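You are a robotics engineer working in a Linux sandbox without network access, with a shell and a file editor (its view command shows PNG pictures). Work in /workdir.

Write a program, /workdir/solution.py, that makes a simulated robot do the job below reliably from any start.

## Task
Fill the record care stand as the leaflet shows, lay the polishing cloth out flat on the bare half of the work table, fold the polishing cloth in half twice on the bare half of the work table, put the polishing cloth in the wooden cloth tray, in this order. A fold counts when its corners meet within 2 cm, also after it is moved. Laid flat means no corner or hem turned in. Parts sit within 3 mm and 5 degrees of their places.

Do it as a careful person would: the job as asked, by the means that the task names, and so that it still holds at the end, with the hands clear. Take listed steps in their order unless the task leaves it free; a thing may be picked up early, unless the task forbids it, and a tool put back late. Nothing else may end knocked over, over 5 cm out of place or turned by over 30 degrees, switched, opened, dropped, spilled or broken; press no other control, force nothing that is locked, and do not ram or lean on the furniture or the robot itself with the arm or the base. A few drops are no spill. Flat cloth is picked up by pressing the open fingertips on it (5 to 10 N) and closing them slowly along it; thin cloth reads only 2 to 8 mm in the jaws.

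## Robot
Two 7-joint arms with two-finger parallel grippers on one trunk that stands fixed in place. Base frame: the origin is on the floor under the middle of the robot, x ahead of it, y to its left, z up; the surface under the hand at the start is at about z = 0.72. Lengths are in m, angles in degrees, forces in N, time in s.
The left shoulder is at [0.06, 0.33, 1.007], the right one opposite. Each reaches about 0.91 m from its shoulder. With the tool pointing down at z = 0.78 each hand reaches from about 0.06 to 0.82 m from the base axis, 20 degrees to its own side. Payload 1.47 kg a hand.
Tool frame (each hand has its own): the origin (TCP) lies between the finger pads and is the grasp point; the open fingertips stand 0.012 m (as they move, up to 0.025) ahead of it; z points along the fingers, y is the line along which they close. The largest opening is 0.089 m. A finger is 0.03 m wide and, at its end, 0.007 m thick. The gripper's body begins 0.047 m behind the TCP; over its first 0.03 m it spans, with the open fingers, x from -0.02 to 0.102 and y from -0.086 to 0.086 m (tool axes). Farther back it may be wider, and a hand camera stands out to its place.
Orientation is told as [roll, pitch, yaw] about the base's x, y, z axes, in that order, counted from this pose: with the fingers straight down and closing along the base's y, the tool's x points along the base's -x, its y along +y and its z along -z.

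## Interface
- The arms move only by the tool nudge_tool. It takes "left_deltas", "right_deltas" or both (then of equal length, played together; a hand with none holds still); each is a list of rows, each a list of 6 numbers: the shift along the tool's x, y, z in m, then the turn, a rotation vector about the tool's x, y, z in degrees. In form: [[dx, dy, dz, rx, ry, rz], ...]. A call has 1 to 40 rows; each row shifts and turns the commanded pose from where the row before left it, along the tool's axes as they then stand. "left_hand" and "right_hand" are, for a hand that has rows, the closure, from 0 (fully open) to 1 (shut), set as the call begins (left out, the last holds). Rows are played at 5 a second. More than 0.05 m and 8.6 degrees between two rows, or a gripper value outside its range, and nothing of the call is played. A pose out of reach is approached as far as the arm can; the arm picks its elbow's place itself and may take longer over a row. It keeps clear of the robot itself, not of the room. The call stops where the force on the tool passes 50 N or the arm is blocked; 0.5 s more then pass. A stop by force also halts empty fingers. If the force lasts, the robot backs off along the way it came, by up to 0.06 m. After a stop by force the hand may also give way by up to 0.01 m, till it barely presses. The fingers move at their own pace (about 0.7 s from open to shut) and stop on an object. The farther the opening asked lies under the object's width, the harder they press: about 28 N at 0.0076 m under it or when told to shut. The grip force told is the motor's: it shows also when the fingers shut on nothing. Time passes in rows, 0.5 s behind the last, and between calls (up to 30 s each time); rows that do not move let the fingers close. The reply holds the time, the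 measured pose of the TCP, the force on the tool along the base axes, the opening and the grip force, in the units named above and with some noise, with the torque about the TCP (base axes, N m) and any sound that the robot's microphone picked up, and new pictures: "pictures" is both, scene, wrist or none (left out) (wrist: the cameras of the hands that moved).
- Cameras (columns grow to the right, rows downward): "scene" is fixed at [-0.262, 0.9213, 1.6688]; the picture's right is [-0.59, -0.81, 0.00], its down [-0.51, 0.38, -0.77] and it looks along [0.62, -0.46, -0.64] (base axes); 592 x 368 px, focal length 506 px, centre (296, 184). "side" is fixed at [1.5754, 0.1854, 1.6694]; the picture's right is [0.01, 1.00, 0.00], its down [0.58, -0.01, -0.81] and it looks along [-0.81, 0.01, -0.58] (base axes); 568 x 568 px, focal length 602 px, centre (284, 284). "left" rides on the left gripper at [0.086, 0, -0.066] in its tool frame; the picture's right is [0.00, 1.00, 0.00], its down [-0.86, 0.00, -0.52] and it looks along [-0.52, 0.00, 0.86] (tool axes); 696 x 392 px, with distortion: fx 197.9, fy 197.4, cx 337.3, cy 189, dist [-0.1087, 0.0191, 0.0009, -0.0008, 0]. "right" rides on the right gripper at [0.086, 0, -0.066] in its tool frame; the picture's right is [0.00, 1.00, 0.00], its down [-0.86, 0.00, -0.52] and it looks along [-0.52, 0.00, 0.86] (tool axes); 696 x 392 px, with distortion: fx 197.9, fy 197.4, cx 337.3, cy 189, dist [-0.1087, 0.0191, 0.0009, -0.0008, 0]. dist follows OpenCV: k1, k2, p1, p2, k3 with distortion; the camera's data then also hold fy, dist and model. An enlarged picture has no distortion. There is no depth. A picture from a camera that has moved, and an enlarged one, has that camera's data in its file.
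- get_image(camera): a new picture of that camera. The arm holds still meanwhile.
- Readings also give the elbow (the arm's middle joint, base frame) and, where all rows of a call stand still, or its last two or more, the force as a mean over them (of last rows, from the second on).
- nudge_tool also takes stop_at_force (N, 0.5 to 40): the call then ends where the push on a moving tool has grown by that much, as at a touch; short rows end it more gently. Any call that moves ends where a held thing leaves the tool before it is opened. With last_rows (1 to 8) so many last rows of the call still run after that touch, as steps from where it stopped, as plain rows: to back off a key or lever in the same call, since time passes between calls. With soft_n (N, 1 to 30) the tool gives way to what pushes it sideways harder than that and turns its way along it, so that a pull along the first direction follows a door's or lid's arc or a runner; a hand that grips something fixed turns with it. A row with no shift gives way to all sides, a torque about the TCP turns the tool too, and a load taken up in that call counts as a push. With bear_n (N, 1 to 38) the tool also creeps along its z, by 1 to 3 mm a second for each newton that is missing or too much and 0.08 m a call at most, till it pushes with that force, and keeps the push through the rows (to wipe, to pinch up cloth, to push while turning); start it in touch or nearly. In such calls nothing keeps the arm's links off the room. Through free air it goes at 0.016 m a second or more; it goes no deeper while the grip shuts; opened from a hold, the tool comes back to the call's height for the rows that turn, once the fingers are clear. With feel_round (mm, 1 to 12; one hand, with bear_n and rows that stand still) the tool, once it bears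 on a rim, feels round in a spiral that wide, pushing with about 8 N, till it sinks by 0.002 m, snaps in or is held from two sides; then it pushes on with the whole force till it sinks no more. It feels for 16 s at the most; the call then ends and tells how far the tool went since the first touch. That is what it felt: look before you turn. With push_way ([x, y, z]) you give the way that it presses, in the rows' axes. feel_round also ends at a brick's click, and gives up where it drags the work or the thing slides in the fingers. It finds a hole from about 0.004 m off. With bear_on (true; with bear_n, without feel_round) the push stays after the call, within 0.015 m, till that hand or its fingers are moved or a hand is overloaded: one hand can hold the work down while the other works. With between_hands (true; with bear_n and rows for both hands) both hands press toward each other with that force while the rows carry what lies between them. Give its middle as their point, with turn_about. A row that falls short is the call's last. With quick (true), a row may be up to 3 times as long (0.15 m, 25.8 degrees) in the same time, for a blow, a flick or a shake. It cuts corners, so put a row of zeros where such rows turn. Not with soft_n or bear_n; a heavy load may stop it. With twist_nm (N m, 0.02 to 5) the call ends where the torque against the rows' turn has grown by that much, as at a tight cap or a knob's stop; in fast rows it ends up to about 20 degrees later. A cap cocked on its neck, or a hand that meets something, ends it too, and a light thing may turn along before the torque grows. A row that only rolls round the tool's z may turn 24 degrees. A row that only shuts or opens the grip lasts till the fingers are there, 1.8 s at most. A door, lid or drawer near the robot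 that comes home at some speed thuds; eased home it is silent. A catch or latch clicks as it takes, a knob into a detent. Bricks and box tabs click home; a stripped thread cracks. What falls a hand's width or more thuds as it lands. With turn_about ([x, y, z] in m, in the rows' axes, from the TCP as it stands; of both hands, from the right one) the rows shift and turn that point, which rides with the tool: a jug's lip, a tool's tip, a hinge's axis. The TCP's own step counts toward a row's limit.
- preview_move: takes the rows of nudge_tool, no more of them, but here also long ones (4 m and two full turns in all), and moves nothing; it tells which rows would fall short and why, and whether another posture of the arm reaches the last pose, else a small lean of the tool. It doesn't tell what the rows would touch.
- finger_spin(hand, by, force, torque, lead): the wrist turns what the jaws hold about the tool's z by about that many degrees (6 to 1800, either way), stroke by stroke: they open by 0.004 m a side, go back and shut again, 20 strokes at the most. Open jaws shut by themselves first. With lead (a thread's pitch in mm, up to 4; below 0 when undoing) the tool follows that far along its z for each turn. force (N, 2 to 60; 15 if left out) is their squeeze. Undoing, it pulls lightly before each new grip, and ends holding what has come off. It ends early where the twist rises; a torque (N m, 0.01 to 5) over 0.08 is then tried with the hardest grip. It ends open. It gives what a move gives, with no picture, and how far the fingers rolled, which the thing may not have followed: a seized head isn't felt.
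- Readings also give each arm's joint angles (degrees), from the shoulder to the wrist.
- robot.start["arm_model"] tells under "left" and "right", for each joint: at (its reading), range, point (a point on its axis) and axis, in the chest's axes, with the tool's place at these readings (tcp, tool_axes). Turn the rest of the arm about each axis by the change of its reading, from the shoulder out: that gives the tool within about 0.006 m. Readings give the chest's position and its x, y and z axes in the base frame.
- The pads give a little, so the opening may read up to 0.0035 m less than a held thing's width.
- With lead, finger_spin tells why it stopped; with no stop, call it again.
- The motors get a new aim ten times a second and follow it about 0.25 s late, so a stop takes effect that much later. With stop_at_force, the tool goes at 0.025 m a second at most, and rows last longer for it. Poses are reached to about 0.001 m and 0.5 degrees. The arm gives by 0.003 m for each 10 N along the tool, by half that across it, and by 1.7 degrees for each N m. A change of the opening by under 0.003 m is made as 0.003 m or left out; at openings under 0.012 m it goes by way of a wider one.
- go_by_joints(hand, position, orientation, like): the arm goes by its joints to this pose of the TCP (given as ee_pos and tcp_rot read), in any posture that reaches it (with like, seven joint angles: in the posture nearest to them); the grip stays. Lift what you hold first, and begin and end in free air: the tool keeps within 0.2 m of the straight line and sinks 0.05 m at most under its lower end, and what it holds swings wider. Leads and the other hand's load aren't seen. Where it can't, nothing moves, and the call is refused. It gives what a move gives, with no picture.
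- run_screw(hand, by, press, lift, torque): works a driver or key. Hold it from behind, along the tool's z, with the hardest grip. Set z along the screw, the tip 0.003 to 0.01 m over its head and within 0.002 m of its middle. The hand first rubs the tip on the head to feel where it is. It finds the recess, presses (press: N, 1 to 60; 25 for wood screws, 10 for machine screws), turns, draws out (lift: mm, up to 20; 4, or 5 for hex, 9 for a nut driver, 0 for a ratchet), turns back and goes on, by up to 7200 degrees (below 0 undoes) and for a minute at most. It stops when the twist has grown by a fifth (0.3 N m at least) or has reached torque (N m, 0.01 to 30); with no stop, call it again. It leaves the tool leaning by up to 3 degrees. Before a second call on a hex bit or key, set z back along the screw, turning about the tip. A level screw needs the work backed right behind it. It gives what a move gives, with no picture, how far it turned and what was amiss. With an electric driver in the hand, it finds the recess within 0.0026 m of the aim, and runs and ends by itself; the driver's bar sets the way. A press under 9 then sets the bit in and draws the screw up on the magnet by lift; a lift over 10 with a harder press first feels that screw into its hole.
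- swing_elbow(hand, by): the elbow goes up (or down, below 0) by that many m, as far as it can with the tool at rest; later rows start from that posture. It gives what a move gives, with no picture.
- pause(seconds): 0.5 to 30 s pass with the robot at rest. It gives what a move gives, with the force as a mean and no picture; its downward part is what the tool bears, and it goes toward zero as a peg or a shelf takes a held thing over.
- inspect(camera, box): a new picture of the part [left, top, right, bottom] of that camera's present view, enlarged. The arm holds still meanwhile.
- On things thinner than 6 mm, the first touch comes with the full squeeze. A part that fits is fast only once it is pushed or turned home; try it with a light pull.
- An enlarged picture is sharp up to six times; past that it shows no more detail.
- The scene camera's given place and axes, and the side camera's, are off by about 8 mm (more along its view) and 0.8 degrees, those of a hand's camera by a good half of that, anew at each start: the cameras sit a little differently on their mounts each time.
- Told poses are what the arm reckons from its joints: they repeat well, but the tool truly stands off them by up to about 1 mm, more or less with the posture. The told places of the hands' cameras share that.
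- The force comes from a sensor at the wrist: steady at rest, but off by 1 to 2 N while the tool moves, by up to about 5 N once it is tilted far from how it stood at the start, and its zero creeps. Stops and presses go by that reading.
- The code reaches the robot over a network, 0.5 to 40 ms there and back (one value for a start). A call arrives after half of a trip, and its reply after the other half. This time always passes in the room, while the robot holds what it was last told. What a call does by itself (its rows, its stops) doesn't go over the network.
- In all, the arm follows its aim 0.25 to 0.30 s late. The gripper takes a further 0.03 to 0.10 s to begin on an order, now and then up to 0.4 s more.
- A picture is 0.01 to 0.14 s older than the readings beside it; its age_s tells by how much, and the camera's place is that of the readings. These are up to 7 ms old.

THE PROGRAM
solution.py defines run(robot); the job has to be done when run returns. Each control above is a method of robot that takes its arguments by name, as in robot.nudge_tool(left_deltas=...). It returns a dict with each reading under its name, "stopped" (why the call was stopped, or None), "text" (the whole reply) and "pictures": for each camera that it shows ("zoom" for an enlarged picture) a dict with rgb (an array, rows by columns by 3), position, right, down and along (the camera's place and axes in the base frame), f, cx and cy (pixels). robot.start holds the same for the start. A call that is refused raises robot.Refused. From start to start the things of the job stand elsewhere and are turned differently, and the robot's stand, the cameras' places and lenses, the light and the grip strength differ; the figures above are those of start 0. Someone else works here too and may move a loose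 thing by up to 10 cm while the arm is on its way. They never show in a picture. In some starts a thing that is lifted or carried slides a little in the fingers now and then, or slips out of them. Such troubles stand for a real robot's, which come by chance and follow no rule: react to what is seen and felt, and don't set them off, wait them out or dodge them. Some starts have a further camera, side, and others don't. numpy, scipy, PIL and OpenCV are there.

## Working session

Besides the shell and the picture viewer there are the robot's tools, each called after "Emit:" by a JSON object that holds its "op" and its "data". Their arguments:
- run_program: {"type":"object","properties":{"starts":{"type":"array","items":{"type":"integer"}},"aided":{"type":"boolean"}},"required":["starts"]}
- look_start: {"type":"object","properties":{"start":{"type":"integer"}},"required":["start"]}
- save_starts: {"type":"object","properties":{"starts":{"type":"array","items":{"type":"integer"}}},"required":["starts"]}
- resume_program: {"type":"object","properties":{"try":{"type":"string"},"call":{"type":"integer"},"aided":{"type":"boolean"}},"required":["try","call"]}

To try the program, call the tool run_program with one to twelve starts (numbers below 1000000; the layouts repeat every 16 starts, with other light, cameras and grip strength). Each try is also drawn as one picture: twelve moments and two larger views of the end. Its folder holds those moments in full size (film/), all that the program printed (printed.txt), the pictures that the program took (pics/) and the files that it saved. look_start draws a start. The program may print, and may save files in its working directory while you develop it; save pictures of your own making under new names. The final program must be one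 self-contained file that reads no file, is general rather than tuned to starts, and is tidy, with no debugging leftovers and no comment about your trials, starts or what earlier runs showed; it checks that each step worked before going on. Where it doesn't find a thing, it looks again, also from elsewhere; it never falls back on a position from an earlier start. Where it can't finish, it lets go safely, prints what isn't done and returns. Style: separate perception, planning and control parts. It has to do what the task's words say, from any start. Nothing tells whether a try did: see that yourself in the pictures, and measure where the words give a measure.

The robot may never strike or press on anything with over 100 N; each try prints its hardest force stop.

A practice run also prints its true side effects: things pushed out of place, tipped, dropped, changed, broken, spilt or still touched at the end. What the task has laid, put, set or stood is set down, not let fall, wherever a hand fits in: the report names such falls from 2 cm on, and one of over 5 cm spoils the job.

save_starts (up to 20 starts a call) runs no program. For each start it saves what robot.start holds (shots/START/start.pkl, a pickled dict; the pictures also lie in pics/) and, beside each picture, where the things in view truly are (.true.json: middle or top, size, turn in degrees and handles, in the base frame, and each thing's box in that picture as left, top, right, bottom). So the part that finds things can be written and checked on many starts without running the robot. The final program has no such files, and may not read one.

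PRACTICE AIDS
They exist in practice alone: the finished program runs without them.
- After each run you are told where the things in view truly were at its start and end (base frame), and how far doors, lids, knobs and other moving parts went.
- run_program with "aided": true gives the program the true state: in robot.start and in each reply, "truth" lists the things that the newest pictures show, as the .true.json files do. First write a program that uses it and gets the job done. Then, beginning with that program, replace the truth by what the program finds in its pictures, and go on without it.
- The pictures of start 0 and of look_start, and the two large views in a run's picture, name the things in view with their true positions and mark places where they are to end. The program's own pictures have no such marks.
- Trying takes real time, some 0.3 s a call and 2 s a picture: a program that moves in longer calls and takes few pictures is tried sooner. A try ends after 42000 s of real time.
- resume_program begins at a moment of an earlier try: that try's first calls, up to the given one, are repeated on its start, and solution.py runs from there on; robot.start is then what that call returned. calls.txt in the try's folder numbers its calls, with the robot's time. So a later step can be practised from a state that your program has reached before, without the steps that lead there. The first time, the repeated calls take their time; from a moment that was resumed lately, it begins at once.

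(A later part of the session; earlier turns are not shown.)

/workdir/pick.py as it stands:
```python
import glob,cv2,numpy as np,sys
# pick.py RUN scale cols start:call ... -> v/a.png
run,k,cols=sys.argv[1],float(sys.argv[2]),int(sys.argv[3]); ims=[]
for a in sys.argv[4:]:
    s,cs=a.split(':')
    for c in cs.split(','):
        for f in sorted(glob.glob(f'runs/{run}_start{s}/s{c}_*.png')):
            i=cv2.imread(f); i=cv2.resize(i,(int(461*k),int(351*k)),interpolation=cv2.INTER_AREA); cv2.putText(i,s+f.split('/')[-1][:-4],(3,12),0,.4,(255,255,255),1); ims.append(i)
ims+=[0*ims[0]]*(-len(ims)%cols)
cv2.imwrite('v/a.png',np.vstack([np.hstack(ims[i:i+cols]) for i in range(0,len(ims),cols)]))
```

View /workdir/v/a.png

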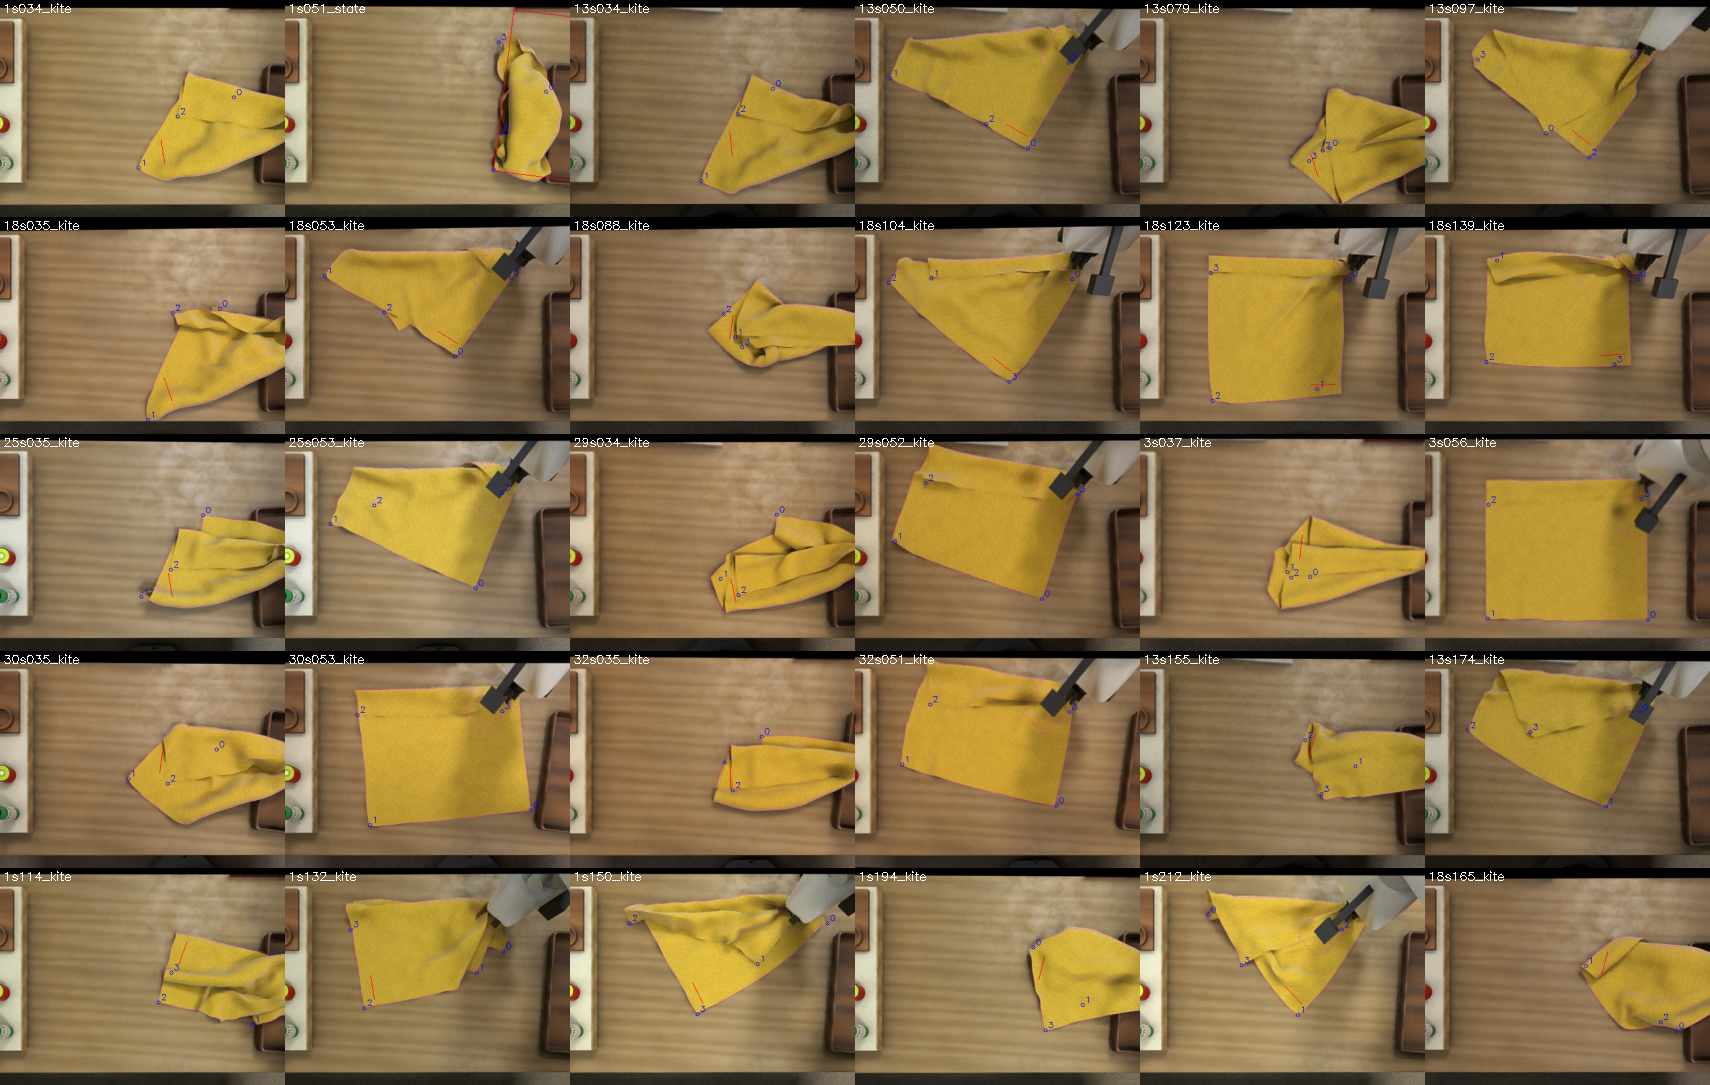

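```bash
cd /workdir && for d in runs/086_start32 runs/086_start7 runs/085_*; do if grep -q "SEEN f2" $d/log.txt; then echo == $d; grep -A1 -E "SEEN f[12]|GAPS pinched" $d/log.txt | grep -vE "^--|#" | cut -c1-215; fi; done; grep -h " bench " runs/086_*/log.txt | head -12; sed -n 1,60p src/e_plan.py
```

```text
== runs/086_start32
208.0   SEEN f1 area 0.51 [94.  -0.2] 0.0 sides [-3. -3. -4. -4.] [2. 2. 2. 1.] corners [3. 2. 1. 6.] excess [3.3 2.9]
208.0   TRUE [[19, -161, 8], [20, 152, 3], [24, 160, 1], [19, -154, 6]] open 0.51 top 8 sides [  7. 313.   9. 314.] MEET 321
227.0   SEEN f1 area 0.50 [174.4 -40.5] -87.2 sides [-3. -3. -4. -2.] [2. 2. 3. 1.] corners [ 2.  3. -2.  6.] excess [1.6 2.6]
227.0   TRUE [[12, 26, 6], [324, 40, 3], [332, 37, 1], [18, 25, 5]] open 0.52 top 7 sides [  6. 312.   9. 314.] MEET 320
260.9   GAPS pinched [(3.9, 10), (2.4, 27)] LEN 243
283.3   SEEN f2 area 0.26 [ 96.2 -41.8] -1.0 sides [-3. -4. -3. -2.] [ 0.  4. -1.  2.] corners [-2.  2.  0.  1.] excess [4.1 0.8]
283.3   TRUE [[20, 37, 9], [38, 36, 1], [19, 33, 1], [21, 32, 7]] open 0.26 top 18 sides [ 5. 20. 19.  6.] MEET 20
302.3   SEEN f2 area 0.26 [ 177.5 -132.1] -96.7 sides [-4. -3. -4. -2.] [-2.  2. -1.  3.] corners [ 3.  4. -2.  1.] excess [6. 2.]
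302.3   TRUE [[265, -65, 8], [263, -82, 1], [261, -64, 1], [260, -65, 6]] open 0.26 top 18 sides [ 5. 18. 18.  5.] MEET 18
331.9   SEEN f2 area 0.26 [ 146.9 -356.1] -95.6 sides [-5. -3. -5. -3.] [-2.  1. -2.  2.] corners [-0.  3. -1. -0.] excess [6.6 2. ]
331.9   TRUE [[233, -287, 13], [231, -294, 6], [231, -287, 7], [229, -287, 12]] open 0.26 top 20 sides [ 4. 10.  7.  5.] MEET 10
== runs/086_start7
237.9   SEEN f1 area 0.51 [95.4 -1. ] 0.1 sides [-2. -2. -3. -2.] [ 2. -1.  1. -0.] corners [ 1.  1. -2.  3.] excess [3.3 3. ]
237.9   TRUE [[18, -160, 4], [21, 153, 2], [20, 158, 1], [18, -154, 3]] open 0.51 top 5 sides [  6. 313.   5. 312.] MEET 318
256.8   SEEN f1 area 0.50 [174.6 -39.8] -86.5 sides [-3. -2. -3. -2.] [4. 2. 2. 2.] corners [2. 3. 2. 5.] excess [2.  0.4]
256.8   TRUE [[12, 26, 4], [325, 42, 2], [329, 43, 1], [17, 26, 3]] open 0.51 top 6 sides [  5. 313.   4. 313.] MEET 318
291.4   GAPS pinched [(3.3, 15), (4.4, 5)] LEN 244
313.5   SEEN f2 area 0.25 [ 97.8 -39.6] -0.1 sides [-2. -3. -2. -2.] [1. 3. 1. 5.] corners [-2.  4.  8.  2.] excess [ 1.9 -1.3]
313.5   TRUE [[21, 40, 5], [54, 37, 1], [20, 36, 1], [24, 38, 4]] open 0.24 top 35 sides [ 4. 33. 34.  5.] MEET 34
332.3   SEEN f2 area 0.26 [ 148.3 -116.7] -88.7 sides [-4. -2. -6. -2.] [-2.  2. -2.  3.] corners [2. 5. 3. 1.] excess [7.  1.3]
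332.3   TRUE [[225, -38, 5], [224, -70, 1], [222, -36, 1], [224, -40, 4]] open 0.25 top 23 sides [ 2. 32. 34.  5.] MEET 34
366.6   SEEN f2 area 0.26 [ 154.1 -341.1] -89.6 sides [-5. -2. -8. -2.] [-3. -0. -3.  2.] corners [-1.  2.  4.  2.] excess [8.1 2.5]
366.6   TRUE [[233, -265, 10], [229, -279, 6], [229, -261, 6], [232, -267, 9]] open 0.26 top 28 sides [ 2. 15. 18.  7.] MEET 18
== runs/085_start13
296.5   SEEN f1 area 0.51 [95.3  0.4] -0.3 sides [-2. -3. -3. -3.] [ 2. -1.  2.  0.] corners [1. 1. 1. 3.] excess [2.5 2.9]
296.5   TRUE [[20, -159, 10], [21, 155, 9], [21, 159, 1], [24, -150, 7]] open 0.52 top 11 sides [ 10. 314.   9. 309.] MEET 318
315.1   SEEN f1 area 0.50 [174.  -41.5] -86.5 sides [-4. -1. -5. -2.] [5. 5. 2. 2.] corners [5. 7. 2. 5.] excess [ 2.2 -2.8]
315.1   TRUE [[13, 22, 10], [323, 43, 10], [327, 43, 1], [19, 16, 8]] open 0.51 top 12 sides [  9. 311.  10. 309.] MEET 315
360.8   GAPS pinched [5.3, 3.9]
383.1   SEEN f2 area 0.25 [ 98.7 -39.7] -3.4 sides [-3. -2. -3. -2.] [0. 2. 1. 1.] corners [-1.  3.  2.  2.] excess [3.5 0.3]
383.1   TRUE [[27, 41, 13], [25, 36, 1], [27, 42, 1], [32, 35, 9]] open 0.26 top 13 sides [ 9. 13.  6. 12.] MEET 13
402.0   SEEN f2 area 0.26 [ 127.  -108.1] -86.6 sides [-3. -2. -3. -2.] [ 0.  1. -0.  1.] corners [-1.  4.  3.  3.] excess [3.6 2.4]
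402.0   TRUE [[202, -28, 13], [196, -25, 1], [202, -27, 1], [196, -32, 9]] open 0.26 top 13 sides [ 8. 14.  6. 11.] MEET 14
431.8   SEEN f2 area 0.26 [ 134.4 -337.5] -85.6 sides [-5. -2. -4. -2.] [-1.  1. -2.  2.] corners [-1.  3.  3.  2.] excess [5.8 2. ]
431.8   TRUE [[207, -254, 19], [204, -254, 6], [207, -255, 6], [202, -260, 14]] open 0.26 top 19 sides [ 9. 13.  3. 11.] MEET 13
== runs/085_start25
239.6   SEEN f1 area 0.51 [95.4 -0.3] 0.4 sides [-3. -4. -3. -3.] [2. 2. 3. 2.] corners [3. 2. 2. 4.] excess [1.8 2.8]
239.6   TRUE [[20, -160, 10], [19, 152, 4], [18, 159, 1], [22, -154, 8]] open 0.52 top 10 sides [  7. 312.   8. 313.] MEET 319
258.7   SEEN f1 area 0.50 [175.4 -40.8] -87.0 sides [-2. -2. -3. -2.] [3. 2. 3. 1.] corners [2. 2. 2. 4.] excess [0.7 1.8]
258.7   TRUE [[13, 26, 10], [324, 41, 4], [330, 43, 1], [19, 23, 8]] open 0.51 top 10 sides [  7. 311.   7. 312.] MEET 318
293.5   GAPS pinched [6.8, 2.9]
316.4   SEEN f2 area 0.25 [103.6 -40.9] -2.3 sides [-3. -3. -4. -2.] [-0.  4. -1.  2.] corners [-2.  3.  3.  0.] excess [4.2 0.2]
316.4   TRUE [[29, 40, 12], [45, 39, 1], [27, 39, 1], [30, 33, 10]] open 0.26 top 17 sides [ 7. 19. 18. 11.] MEET 19
335.5   SEEN f2 area 0.26 [128.5 -99.9] -86.6 sides [-3. -3. -3. -2.] [-1.  3. -2.  2.] corners [0. 4. 2. 2.] excess [5.  1.7]
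335.5   TRUE [[202, -19, 12], [203, -35, 1], [201, -16, 1], [195, -21, 10]] open 0.26 top 17 sides [ 8. 19. 19. 12.] MEET 19
366.2   SEEN f2 area 0.26 [ 135.5 -325.7] -86.5 sides [-3. -2. -3. -2.] [-1.  2. -2.  2.] corners [-2.  3.  3.  2.] excess [ 5.4 -0.2]
366.2   TRUE [[209, -244, 16], [206, -247, 6], [210, -243, 7], [204, -246, 15]] open 0.26 top 19 sides [ 5. 11.  6. 10.] MEET 11
== runs/085_start27
413.3   SEEN f1 area 0.51 [95.5  0.4] -0.0 sides [-4. -3. -5. -3.] [3. 1. 3. 2.] corners [4. 1. 2. 5.] excess [1.9 3. ]
413.3   TRUE [[21, 158, 1], [20, 153, 1], [21, -157, 6], [19, -153, 7]] open 0.51 top 15 sides [311.   5. 310.   5.] MEET 315
432.4   SEEN f1 area 0.50 [174.7 -41. ] -87.3 sides [-4. -3. -3. -4.] [3. 1. 3. 1.] corners [4. 2. 1. 6.] excess [1.3 3.4]
432.4   TRUE [[327, 41, 1], [322, 42, 1], [13, 26, 6], [18, 28, 7]] open 0.51 top 15 sides [309.   5. 309.   5.] MEET 314
471.6   GAPS pinched [3.2, 3.5]
494.2   SEEN f2 area 0.27 [ 92.6 -39.2] -0.2 sides [-9. -2. -7. -2.] [-4.  3. -2.  1.] corners [2. 3. 1. 7.] excess [12.4  2. ]
494.2   TRUE [[23, 40, 1], [7, 28, 1], [5, 31, 7], [23, 39, 3]] open 0.27 top 27 sides [ 2. 20.  7. 20.] MEET 21
517.6   SEEN f2 area 0.27 [ 92.  -39.1] 0.3 sides [-8. -2. -8. -3.] [-4.  2. -3.  1.] corners [2. 1. 2. 7.] excess [12.9  1.9]
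517.6   TRUE [[23, 40, 1], [7, 28, 1], [5, 31, 7], [23, 39, 3]] open 0.27 top 27 sides [ 2. 20.  7. 20.] MEET 21
== runs/085_start32
290.1   SEEN f1 area 0.51 [94.7  0.3] -0.3 sides [-3. -2. -4. -2.] [2. 1. 2. 0.] corners [ 3.  2. -1.  4.] excess [2.8 1.7]
290.1   TRUE [[19, -160, 11], [20, 156, 2], [26, 156, 2], [19, -156, 9]] open 0.51 top 11 sides [  4. 316.   6. 312.] MEET 316
308.9   SEEN f1 area 0.50 [175.2 -40.1] -87.3 sides [-3. -2. -3. -3.] [2. 2. 2. 1.] corners [ 2.  2. -2.  5.] excess [1.2 1.9]
308.9   TRUE [[13, 27, 10], [327, 41, 3], [328, 36, 2], [16, 26, 8]] open 0.51 top 10 sides [  4. 314.   5. 312.] MEET 315
342.7   GAPS pinched [3.9, 2.7]
365.1   SEEN f2 area 0.26 [100.4 -42.4] -1.3 sides [-3. -5. -3. -2.] [ 1.  2. -2.  0.] corners [-2.  1.  1. -1.] excess [4.4 3.9]
365.1   TRUE [[24, 36, 12], [26, 29, 1], [27, 28, 2], [26, 33, 10]] open 0.26 top 13 sides [ 4. 13.  2.  9.] MEET 13
384.0   SEEN f2 area 0.26 [ 176.5 -130.4] -96.4 sides [-4. -6. -3. -3.] [ 1.  1. -0.  1.] corners [0. 3. 1. 2.] excess [4.8 5.1]
384.0   TRUE [[265, -64, 11], [258, -64, 1], [256, -65, 2], [261, -65, 8]] open 0.26 top 13 sides [ 5. 12.  2.  8.] MEET 13
413.6   SEEN f2 area 0.26 [ 146.3 -356.3] -96.2 sides [-4. -5. -4. -3.] [-1.  1. -2.  0.] corners [-0.  2.  2.  1.] excess [5.6 4.5]
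413.6   TRUE [[233, -288, 18], [227, -290, 6], [225, -291, 7], [229, -290, 15]] open 0.26 top 19 sides [ 5. 14.  2.  9.] MEET 14
 32.0   bench [470.3  42.1 720. ] -0.06 w 0.437
 32.0 bench [-194.6 -338.5    0. ] -0.06 w 0.437 tray (array([ -0.6,   1.3, -11. ]), -0.06444491322064039)
 31.5   bench [319.6  44.5 720. ] -0.17 w 0.432
 31.5 bench [-194.8 -335.5    0. ] -0.17 w 0.432 tray (array([ -1.2,   1.6, -11. ]), -0.043088626719054446)
 32.0   bench [419.9  83.6 720. ] -0.17 w 0.451
 32.0 bench [-196.3 -345.4    0. ] -0.17 w 0.451 tray (array([ -0.3,  -2.6, -11. ]), -0.3377611467998065)
 32.0   bench [371.   51.8 720. ] -0.1 w 0.417
 32.0 bench [-194.3 -328.2    0. ] -0.1 w 0.417 tray (array([ -1.9,   1. , -11. ]), 0.4104034738536342)
 32.1   bench [470.5 102.8 720. ] -0.11 w 0.414
 32.1 bench [-195.8 -326.8    0. ] -0.11 w 0.414 tray (array([  0.8,  -1.8, -11. ]), 0.3979428053362142)
 31.8   bench [319.4  44.7 720. ] -0.16 w 0.432
 31.8 bench [-195.7 -335.5    0. ] -0.16 w 0.432 tray (array([  6.2,   1.4, -11. ]), 0.24360218801332678)
# ======================================================================================
# Planning: what the arms reach, how to take a part and which way to go
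# ======================================================================================

ARM_LENGTH = 0.638
WRIST_LENGTH = 0.247
MOST_TURN = 320


def stretch(side, pose):
    """How far the arm has to stretch from its shoulder for a pose of the tool."""
    along = pose.axes[:, 2]
    wrist = pose.at - WRIST_LENGTH * along - SHOULDERS[side]
    return float(np.hypot(wrist @ along, np.linalg.norm(np.cross(wrist, along)) - 0.076))


def tool_yaw(axes):
    return heading(axes[:, 1]) - 90.0


def wrist_turn(side, pose):
    """The tool's yaw, counted outward from the line of the arm. The last joint's stop lies at zero."""
    return (SIDES[side] * (tool_yaw(pose.axes) - heading(pose.at - SHOULDERS[side])) + 20.0) % 360.0 - 20.0


def reachable(side, pose, most_turn=215):
    return stretch(side, pose) < ARM_LENGTH and 12 <= wrist_turn(side, pose) <= most_turn


def is_cramped(side, pose):
    """Whether the wrist is so near the shoulder that the elbow is at its stop."""
    return np.linalg.norm(pose.at - WRIST_LENGTH * pose.axes[:, 2] - SHOULDERS[side]) < 0.215


def within_reach(side, pose):
    """The pose, with the fingers leaning away from the shoulder, or toward it, as much as the arm needs to get there."""
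    hinge = np.cross(unit(at_height(pose.at - SHOULDERS[side], 0)), UP) * (-1 if is_cramped(side, pose) else 1)
    for lean in range(0, 61):
        leaned = Pose(pose.at, turned(hinge * np.radians(lean)) @ pose.axes)
        if stretch(side, leaned) < ARM_LENGTH - 0.004 and not is_cramped(side, leaned):
            break
    return leaned


def yaw_for(side, point, turn):
    """The tool's yaw that has the wrist turned by so much at a point."""
    return heading(point - SHOULDERS[side]) + SIDES[side] * turn


def look_pose(side, eye, target, yaw):
    """A pose of the tool that has its camera at eye, and target in the part of the picture that the gripper leaves free."""
    ahead = np.degrees(np.arctan2((target - eye) @ about_up(yaw)[:, 0], eye[2] - target[2]))
    axes = tool_axes(0, np.clip(14.0 - ahead, -30, 15), yaw)
    return within_reach(side, Pose(eye - axes @ HAND_CAMERA.at, axes))


def clearances(points, obstacles):
    """The least distance of the points from each obstacle."""
    return np.array([obstacle.distance(points).min() for obstacle in obstacles])
```

```bash
cd /workdir && python pick.py 086 0.9 4 32:122,14[0-9],152,161,17[0-9] 7:147,17[0-9],180,189,20[0-9]; ls runs/086_start7/s*.png runs/086_start32/s*.png | tr '\n' ' '
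```

```text
runs/086_start32/s017_state.png runs/086_start32/s036_top.png runs/086_start32/s039_kite.png runs/086_start32/s055_stretched.png runs/086_start32/s060_kite.png runs/086_start32/s064_state.png runs/086_start32/s094_state.png runs/086_start32/s114_state.png runs/086_start32/s122_state.png runs/086_start32/s144_pinched_left.png runs/086_start32/s152_state.png runs/086_start32/s161_state.png runs/086_start32/s172_taken_right.png runs/086_start32/s177_state.png runs/086_start7/s017_state.png runs/086_start7/s036_top.png runs/086_start7/s039_kite.png runs/086_start7/s058_stretched.png runs/086_start7/s063_kite.png runs/086_start7/s067_state.png runs/086_start7/s099_state.png runs/086_start7/s120_state.png runs/086_start7/s139_state.png runs/086_start7/s147_state.png runs/086_start7/s172_pinched_left.png runs/086_start7/s180_state.png runs/086_start7/s189_state.png runs/086_start7/s200_taken_right.png runs/086_start7/s205_state.png 
```

View /workdir/v/a.png

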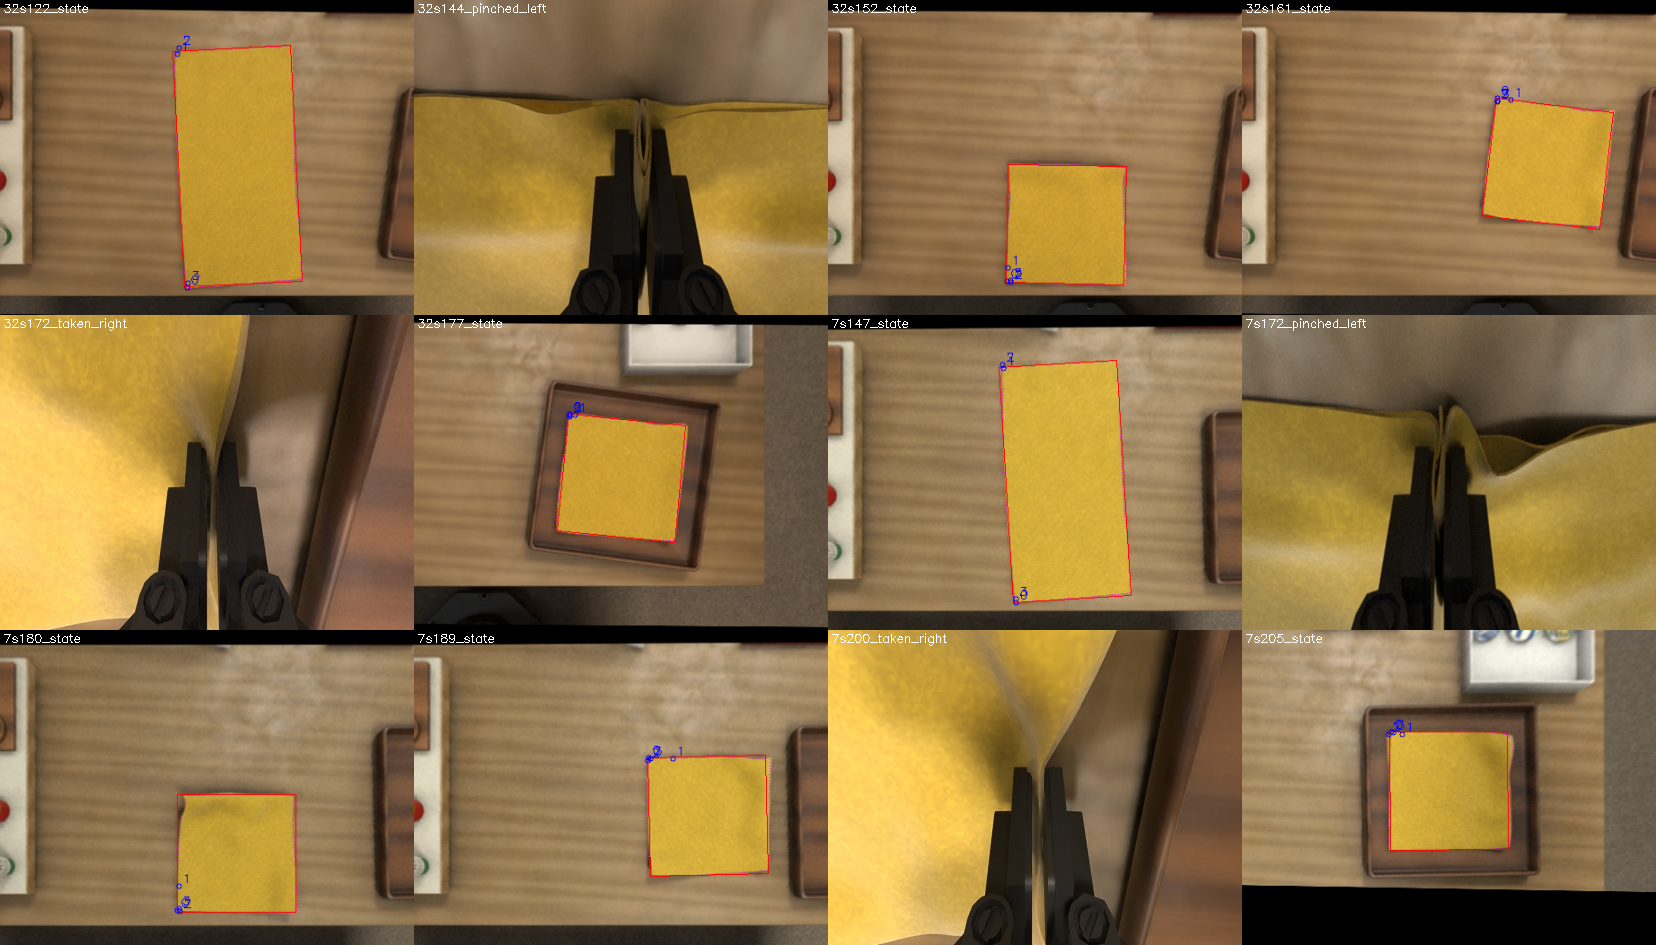

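```bash
cd /workdir && ls runs/08[45]_*/s*pinched* runs/08[45]_*/s*tent* runs/07[68]_*/s*.png 2>/dev/null; python - <<'E'
import cv2,glob,numpy as np
fs=sorted(glob.glob('runs/08[456]_*/s*pinched_left*')); ims=[]
for f in fs:
    i=cv2.imread(f); i=cv2.resize(i,(640,360)); i=np.clip((i/255.)**0.75*255,0,255).astype(np.uint8); cv2.putText(i,f[5:-4],(3,14),0,.5,(255,255,255),1); ims.append(i)
ims+=[0*ims[0]]*(-len(ims)%3)
cv2.imwrite('v/a.png',np.vstack([np.hstack(ims[i:i+3]) for i in range(0,len(ims),3)]))
E
```

```text
runs/076_start8/s010_right_left.png
runs/076_start8/s013_h10_left.png
runs/076_start8/s016_h20_left.png
runs/076_start8/s023_bear_left.png
runs/076_start8/s027_g38_left.png
runs/076_start8/s032_shut_left.png
runs/076_start8/s036_hang_left.png
runs/076_start8/s042_end_left.png
runs/078_start8/s003_state.png
runs/078_start8/s027_pinched_left.png
runs/078_start8/s029_hang.png
runs/078_start8/s036_state.png
runs/078_start8/s045_state.png
runs/078_start8/s055_taken.png
runs/078_start8/s057_rim.png
runs/078_start8/s059_in.png
runs/078_start8/s064_state.png
runs/078_start8/s065_end.png
runs/084_start29/s015_tent13.png
runs/084_start29/s017_tent28.png
runs/084_start29/s028_pinched_left.png
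runs/085_start1/s272_tentall.png
runs/085_start1/s281_pinched_left.png
runs/085_start1/s282_pinchedall.png
runs/085_start1/s285_tentall.png
runs/085_start1/s297_pinched_left.png
runs/085_start1/s298_pinchedall.png
runs/085_start13/s183_tentall.png
runs/085_start13/s195_pinched_left.png
runs/085_start13/s196_pinchedall.png
runs/085_start25/s151_tentall.png
runs/085_start25/s160_pinched_left.png
runs/085_start25/s161_pinchedall.png
runs/085_start27/s218_tentall.png
runs/085_start27/s229_pinched_left.png
runs/085_start27/s230_pinchedall.png
runs/085_start32/s180_tentall.png
runs/085_start32/s189_pinched_left.png
runs/085_start32/s190_pinchedall.png
```

View /workdir/v/a.png

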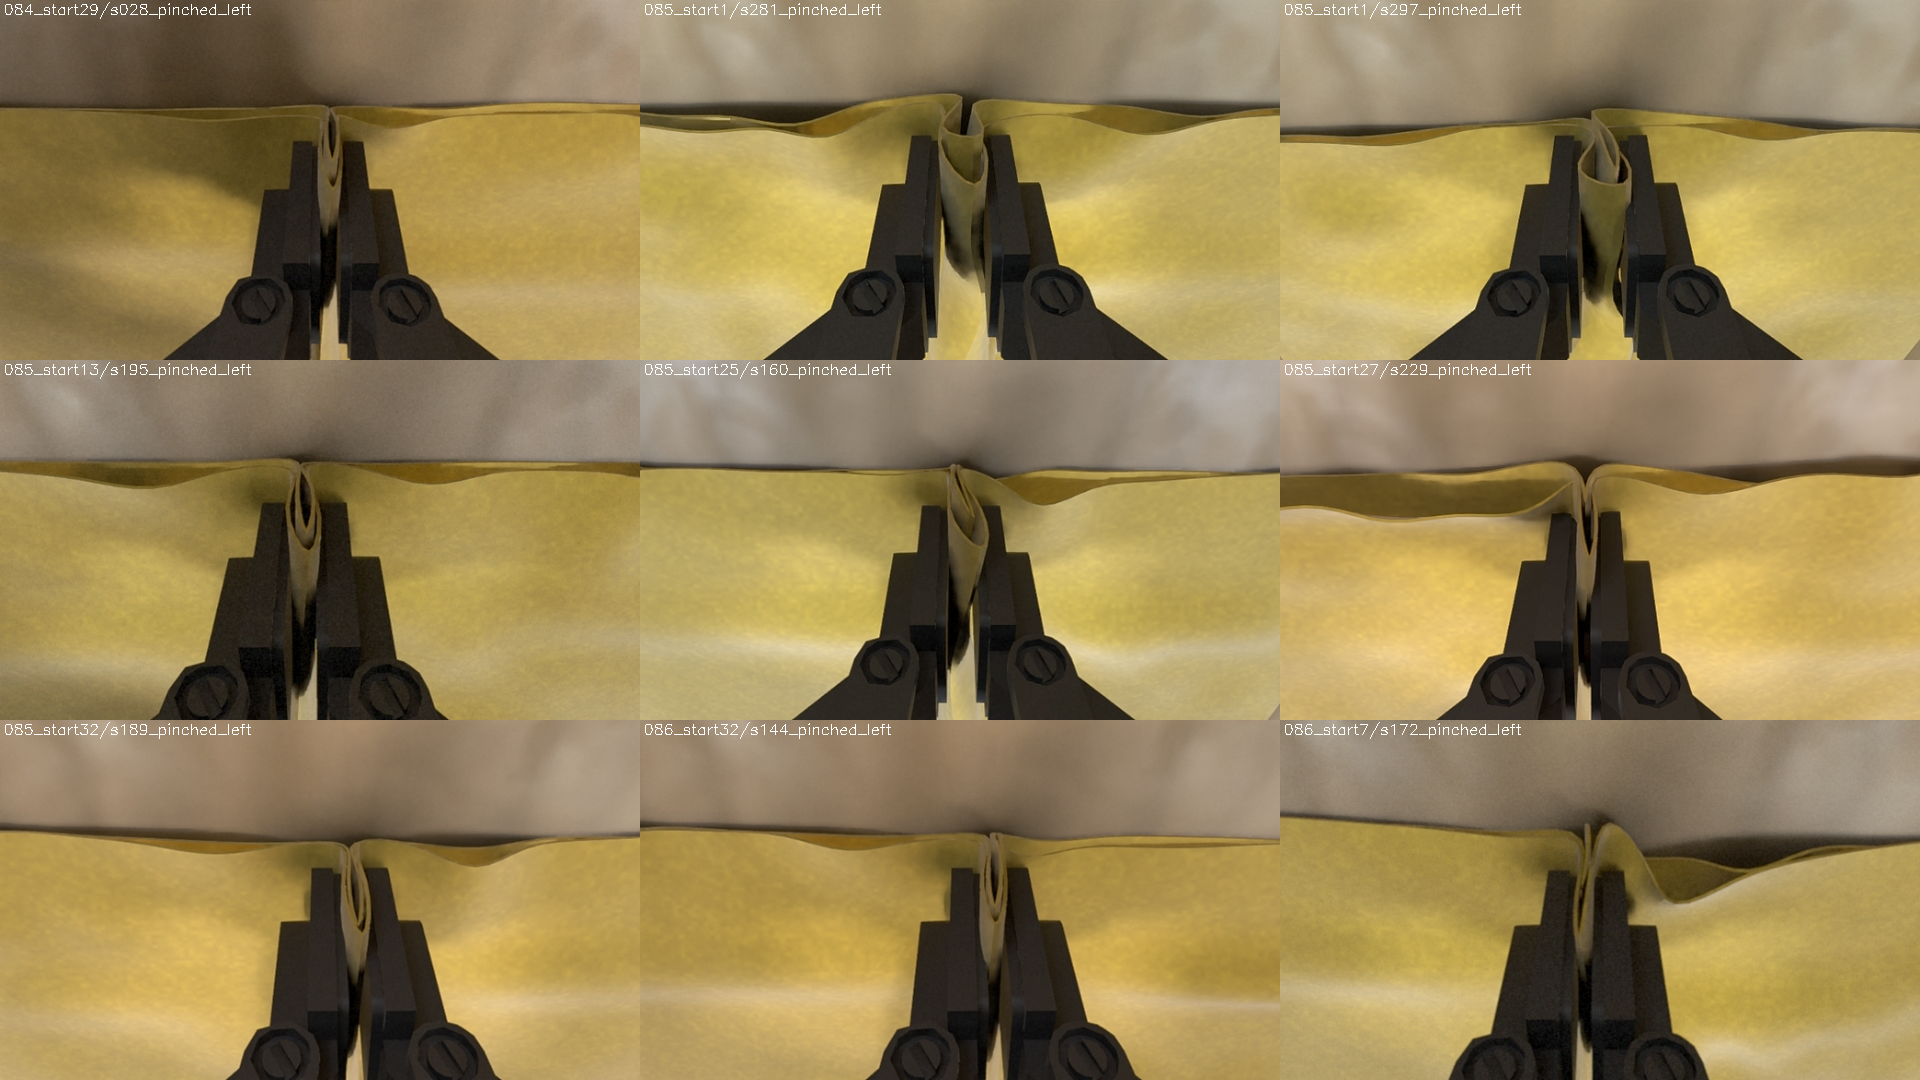

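```bash
cd /workdir && for d in runs/086_start32 runs/086_start7 runs/085_start25 runs/085_start13; do echo == $d; sed -n '/GAPS pinched/,$p' $d/log.txt | grep -vE "look|SEEN|DISAG" | sed -E 's/ +/ /g' | cut -c1-200 | grep -E "TRUE|GAPS|nudge" | awk 'NR<=9 || /TRUE|GAPS/'; done
```

```text
== runs/086_start32
260.9 GAPS pinched [(3.9, 10), (2.4, 27)] LEN 243
260.9 TRUE [[53, 32, 7], [288, 34, 3], [302, 33, 1], [56, 30, 6]] open 0.4 top 40 sides [ 4. 235. 14. 246.] MEET 249
264.9 #145 nudge 17 l [328.3 190.9 888.7] [ -0.5 0.1 -90. ] gap 3.9 g10 F[ 0.1 0.8 -0.5] r [329.7 71.7 910.2] [ 0.2 0.1 89.9] gap 2.4 g27 F[-0.1 0. -0.1] 
268.9 #146 nudge 17 l [519.6 189.1 749.5] [ 0. -0.3 -90.1] gap 3.9 g9 F[-0.4 0.7 0.1] r [520.4 72.9 766.1] [-0.4 0. 89.9] gap 2.4 g27 F[-0.1 -0.2 0. ] 
270.1 #147 nudge 2 {'left_hand': 0.8, 'right_hand': 0.8} l [519.7 189.2 749. ] [ 0. -0.3 -90.1] gap 17.7 g0 F[0.2 0.4 0.5] r [520.4 72.8 766.1] [-0.4 0. 89.9] gap 17.7 g0 F[-0.1 -0.2 0. ] 
272.0 #148 nudge 7 l [520. 189.2 817.3] [ -0.1 0.4 -90.1] gap 18.0 g0 F[ 0. 0.8 -0.4] r [520.8 72.1 816.5] [ 0. -0.3 90.4] gap 17.7 g0 F[-0.1 -0.1 -0.1] 
274.0 #149 nudge 7 l [519.8 271.3 855.4] [ 0.2 -0.3 -90.1] gap 18.0 g0 F[-0.4 0.2 -0.3] r [520. -8.5 856.6] [ 0.2 0.2 89.9] gap 17.7 g0 F[ 0. -0.1 -0.2] 
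282.5 #150 nudge 40 {'left_hand': 1.0} l [ 530.5 181. 1078.3] [ 0.1 -2.8 0.2] gap 0.0 g22 F[-0.4 0.4 -0.7] r [ 359. -359.5 1050.4] [ 0.3 -0.1 -49.9] gap 17.7 g0 F[ 0.1 -0.4 -0.3] 
283.3 #151 nudge 1 l [ 530.1 180.7 1078.6] [ 0.1 -2.9 0.2] gap 0.0 g22 F[-0.6 0.3 -0.9] r [ 359.1 -359.5 1050.2] [ 0.2 -0.1 -50. ] gap 17.7 g0 F[ 0.3 -0.3 -0.3] 
283.3 TRUE [[20, 37, 9], [38, 36, 1], [19, 33, 1], [21, 32, 7]] open 0.26 top 18 sides [ 5. 20. 19. 6.] MEET 20
302.3 TRUE [[265, -65, 8], [263, -82, 1], [261, -64, 1], [260, -65, 6]] open 0.26 top 18 sides [ 5. 18. 18. 5.] MEET 18
317.8 GAPS taken [(0.0, 20), (3.6, 26)] 
317.8 TRUE [[262, -71, 9], [262, -87, 1], [259, -69, 1], [258, -71, 6]] open 0.25 top 23 sides [ 5. 18. 18. 5.] MEET 18
331.9 TRUE [[233, -287, 13], [231, -294, 6], [231, -287, 7], [229, -287, 12]] open 0.26 top 20 sides [ 4. 10. 7. 5.] MEET 10
331.9 TRUE [[233, -287, 13], [231, -294, 6], [231, -287, 7], [229, -287, 12]] open 0.26 top 20 sides [ 4. 10. 7. 5.] MEET 10
== runs/086_start7
291.4 GAPS pinched [(3.3, 15), (4.4, 5)] LEN 244
291.4 TRUE [[53, 33, 3], [286, 37, 1], [308, 31, 1], [56, 32, 2]] open 0.39 top 39 sides [ 3. 233. 23. 252.] MEET 255
295.4 #173 nudge 17 l [429.1 91.3 888.1] [ -0.5 0.3 -89.9] gap 2.9 g28 F[-0.1 -1. -0.6] r [430.4 -28. 910.7] [ 0.2 -0.2 90.5] gap 4.4 g4 F[0.4 1.1 0.4] 
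299.3 #174 nudge 17 l [619.5 90.4 749.2] [ 0. -0.4 -89.8] gap 2.9 g28 F[-0.6 0.1 0.2] r [620. -26.9 765.8] [-0.1 0.3 90. ] gap 4.4 g4 F[ 0.4 -0.3 0.5] 
300.4 #175 nudge 2 {'left_hand': 0.8, 'right_hand': 0.8} l [619.4 90.5 749.2] [ 0. -0.4 -89.8] gap 18.0 g0 F[-0.1 0.4 -0.3] r [620. -26.9 765.8] [-0.1 0.3 90. ] gap 17.6 g0 F[ 0.3 -0.4 0.4] 
302.4 #176 nudge 7 l [619.9 89.7 816.6] [ -0.1 0. -89.9] gap 18.0 g0 F[-0.1 0.3 -0.8] r [620.3 -27.4 817.2] [ 0. -0.2 90.1] gap 17.6 g0 F[ 0.2 -0.5 0.6] 
304.3 #177 nudge 7 l [619.6 171.2 855.8] [ 0. 0. -89.9] gap 18.0 g0 F[-0.1 0.5 -0.9] r [ 619.7 -108.5 855.4] [ 0. -0.2 90.1] gap 17.6 g0 F[ 0.3 -0.4 0.5] 
312.8 #178 nudge 40 {'left_hand': 1.0} l [ 628.4 82. 1079.3] [ 0.1 -3.2 -0.2] gap 0.0 g22 F[ 0.2 0.3 -0.6] r [ 358.6 -358.2 1051.2] [ 0. -0.4 -50.2] gap 17.6 g0 F[ 0.2 -0.5 0.5] 
313.5 #179 nudge 1 l [ 628.3 82. 1078.9] [ 0.1 -3.2 -0.1] gap 0.0 g22 F[ 0. 0.5 -0.4] r [ 358.7 -358.1 1051.2] [ 0. -0.4 -50.3] gap 17.6 g0 F[ 0.2 -0.3 0.5] 
313.5 TRUE [[21, 40, 5], [54, 37, 1], [20, 36, 1], [24, 38, 4]] open 0.24 top 35 sides [ 4. 33. 34. 5.] MEET 34
332.3 TRUE [[225, -38, 5], [224, -70, 1], [222, -36, 1], [224, -40, 4]] open 0.25 top 23 sides [ 2. 32. 34. 5.] MEET 34
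352.5 GAPS taken [(0.0, 23), (4.4, 8)] 
352.5 TRUE [[222, -43, 5], [224, -72, 1], [219, -40, 1], [222, -44, 4]] open 0.25 top 24 sides [ 1. 29. 32. 6.] MEET 32
366.6 TRUE [[233, -265, 10], [229, -279, 6], [229, -261, 6], [232, -267, 9]] open 0.26 top 28 sides [ 2. 15. 18. 7.] MEET 18
366.6 TRUE [[233, -265, 10], [229, -279, 6], [229, -261, 6], [232, -267, 9]] open 0.26 top 28 sides [ 2. 15. 18. 7.] MEET 18
== runs/085_start25
293.5 GAPS pinched [6.8, 2.9]
293.5 TRUE [[50, 28, 10], [289, 37, 5], [307, 35, 1], [54, 24, 8]] open 0.41 top 41 sides [ 6. 239. 19. 253.] MEET 257
297.5 #162 nudge 17 l [327.7 59. 890.6] [ -0.4 0.4 -89.9] gap 3.3 g22 F[ 0. 1. -0.3] r [330.4 -56.7 911.3] [ 0.3 0.3 89.7] gap 2.9 g22 F[0.2 0. 0.3] 
301.5 #163 nudge 17 l [522.6 58.2 751. ] [ 0.2 -0.1 -90.4] gap 3.3 g22 F[-1.4 0. 4.9] r [520.4 -57.8 765.8] [-0.3 -0.2 90.2] gap 2.9 g22 F[0.4 0. 0.3] 
303.2 #164 nudge 2 {'left_hand': 0.8, 'right_hand': 0.8} l [523. 58.5 751.2] [ 0.1 -0.1 -90.4] gap 18.0 g0 F[-0.2 0.6 0.2] r [520.4 -57.8 765.8] [-0.3 -0.2 90.2] gap 18.0 g0 F[0.8 0.4 0.3] 
305.1 #165 nudge 7 l [520.5 58.1 815.9] [ 0.1 -0.1 -89.9] gap 18.0 g0 F[-0.3 0.9 0. ] r [522.2 -57.5 817.6] [ 0.1 -0.1 89.7] gap 18.0 g0 F[ 0. -0.6 0.1] 
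307.1 #166 nudge 7 l [521.4 140.2 855.3] [ 0.1 -0.1 -89.9] gap 18.0 g0 F[ 0.2 0.6 -0.3] r [ 521.1 -139.4 857.2] [-0.1 0.3 90.1] gap 18.0 g0 F[ 0.4 -0.2 0.3] 
315.7 #167 nudge 40 {'left_hand': 1.0} l [ 531.1 50.3 1079.3] [ 0.4 -3. -0.4] gap 0.0 g18 F[ 0.2 0.7 -0.3] r [ 359.5 -359.4 1049.1] [ 0.2 0. -50.2] gap 18.0 g0 F[0.3 0. 0.2] 
316.4 #168 nudge 1 l [ 531.1 50.4 1079.2] [ 0.4 -3. -0.3] gap 0.0 g18 F[ 0.2 0.8 -0.3] r [ 359.5 -359.6 1049.1] [ 0.1 0. -50.3] gap 18.0 g0 F[ 0.5 -0.3 0.3] 
316.4 TRUE [[29, 40, 12], [45, 39, 1], [27, 39, 1], [30, 33, 10]] open 0.26 top 17 sides [ 7. 19. 18. 11.] MEET 19
335.5 TRUE [[202, -19, 12], [203, -35, 1], [201, -16, 1], [195, -21, 10]] open 0.26 top 17 sides [ 8. 19. 19. 12.] MEET 19
351.5 GAPS taken [0.0, 3.5]
351.5 TRUE [[201, -27, 11], [203, -41, 1], [200, -22, 1], [195, -27, 10]] open 0.25 top 21 sides [ 6. 17. 19. 11.] MEET 19
366.2 TRUE [[209, -244, 16], [206, -247, 6], [210, -243, 7], [204, -246, 15]] open 0.26 top 19 sides [ 5. 11. 6. 10.] MEET 11
371.0 TRUE [[209, -244, 16], [206, -247, 6], [210, -243, 7], [204, -246, 15]] open 0.26 top 19 sides [ 5. 11. 6. 10.] MEET 11
== runs/085_start13
360.8 GAPS pinched [5.3, 3.9]
360.8 TRUE [[49, 26, 10], [295, 37, 8], [299, 37, 1], [54, 20, 8]] open 0.4 top 42 sides [ 8. 246. 8. 246.] MEET 250
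364.8 #197 nudge 17 l [279.6 52.4 891.5] [ -0.2 0.3 -90.2] gap 3.7 g23 F[-0.5 0. 0.2] r [280.1 -64.7 910.4] [ 0.2 0.2 89.8] gap 3.9 g5 F[ 0.3 0.2 -0.3] 
368.8 #198 nudge 17 l [469.9 52. 749. ] [ 0.2 -0.1 -90.1] gap 3.7 g24 F[-0.6 0.2 0.9] r [469. -65.7 765.1] [ 0. -0.1 89.8] gap 3.9 g4 F[-0.1 0. -0.2] 
369.9 #199 nudge 2 {'left_hand': 0.8, 'right_hand': 0.8} l [469.9 52. 749. ] [ 0.2 0. -90.1] gap 17.7 g0 F[-0.3 0.5 0.4] r [469. -65.7 765.1] [ 0. -0.1 89.8] gap 17.9 g0 F[-0.1 0.2 -0.1] 
371.8 #200 nudge 7 l [470. 51.3 815.8] [ -0.1 0.1 -90.2] gap 17.7 g0 F[ 0. -0.1 0.1] r [469.4 -65.4 816.8] [ 0. -0.1 89.8] gap 17.9 g0 F[ 0.1 0.4 -0.1] 
373.7 #201 nudge 7 l [470.1 132.7 855.3] [ -0.1 0.1 -90.2] gap 17.7 g0 F[-0.5 0.2 0.1] r [ 469. -146.9 855.4] [ 0. -0.1 89.8] gap 17.9 g0 F[ 0. 0.3 -0.1] 
382.4 #202 nudge 40 {'left_hand': 1.0} l [ 479.1 45.2 1079.6] [-0.3 -3.1 0. ] gap 0.0 g19 F[-0.3 0.1 0.7] r [ 360.9 -360.6 1051.4] [ 0. -0.1 -49.7] gap 17.9 g0 F[ 0.1 0.2 -0.1] 
383.1 #203 nudge 1 l [ 479.3 45.6 1079.5] [-0.3 -3.1 0.1] gap 0.0 g20 F[-0.4 0.2 0.4] r [ 361.3 -360.2 1051.2] [ 0. -0.1 -49.8] gap 17.9 g0 F[ 0.2 0.1 -0.2] 
383.1 TRUE [[27, 41, 13], [25, 36, 1], [27, 42, 1], [32, 35, 9]] open 0.26 top 13 sides [ 9. 13. 6. 12.] MEET 13
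402.0 TRUE [[202, -28, 13], [196, -25, 1], [202, -27, 1], [196, -32, 9]] open 0.26 top 13 sides [ 8. 14. 6. 11.] MEET 14
417.4 GAPS taken [0.0, 3.7]
417.4 TRUE [[201, -36, 14], [194, -34, 1], [200, -35, 1], [194, -41, 9]] open 0.24 top 21 sides [10. 15. 6. 12.] MEET 15
431.8 TRUE [[207, -254, 19], [204, -254, 6], [207, -255, 6], [202, -260, 14]] open 0.26 top 19 sides [ 9. 13. 3. 11.] MEET 13
436.4 TRUE [[207, -254, 19], [204, -254, 6], [207, -255, 6], [202, -260, 14]] open 0.26 top 19 sides [ 9. 13. 3. 11.] MEET 13
```

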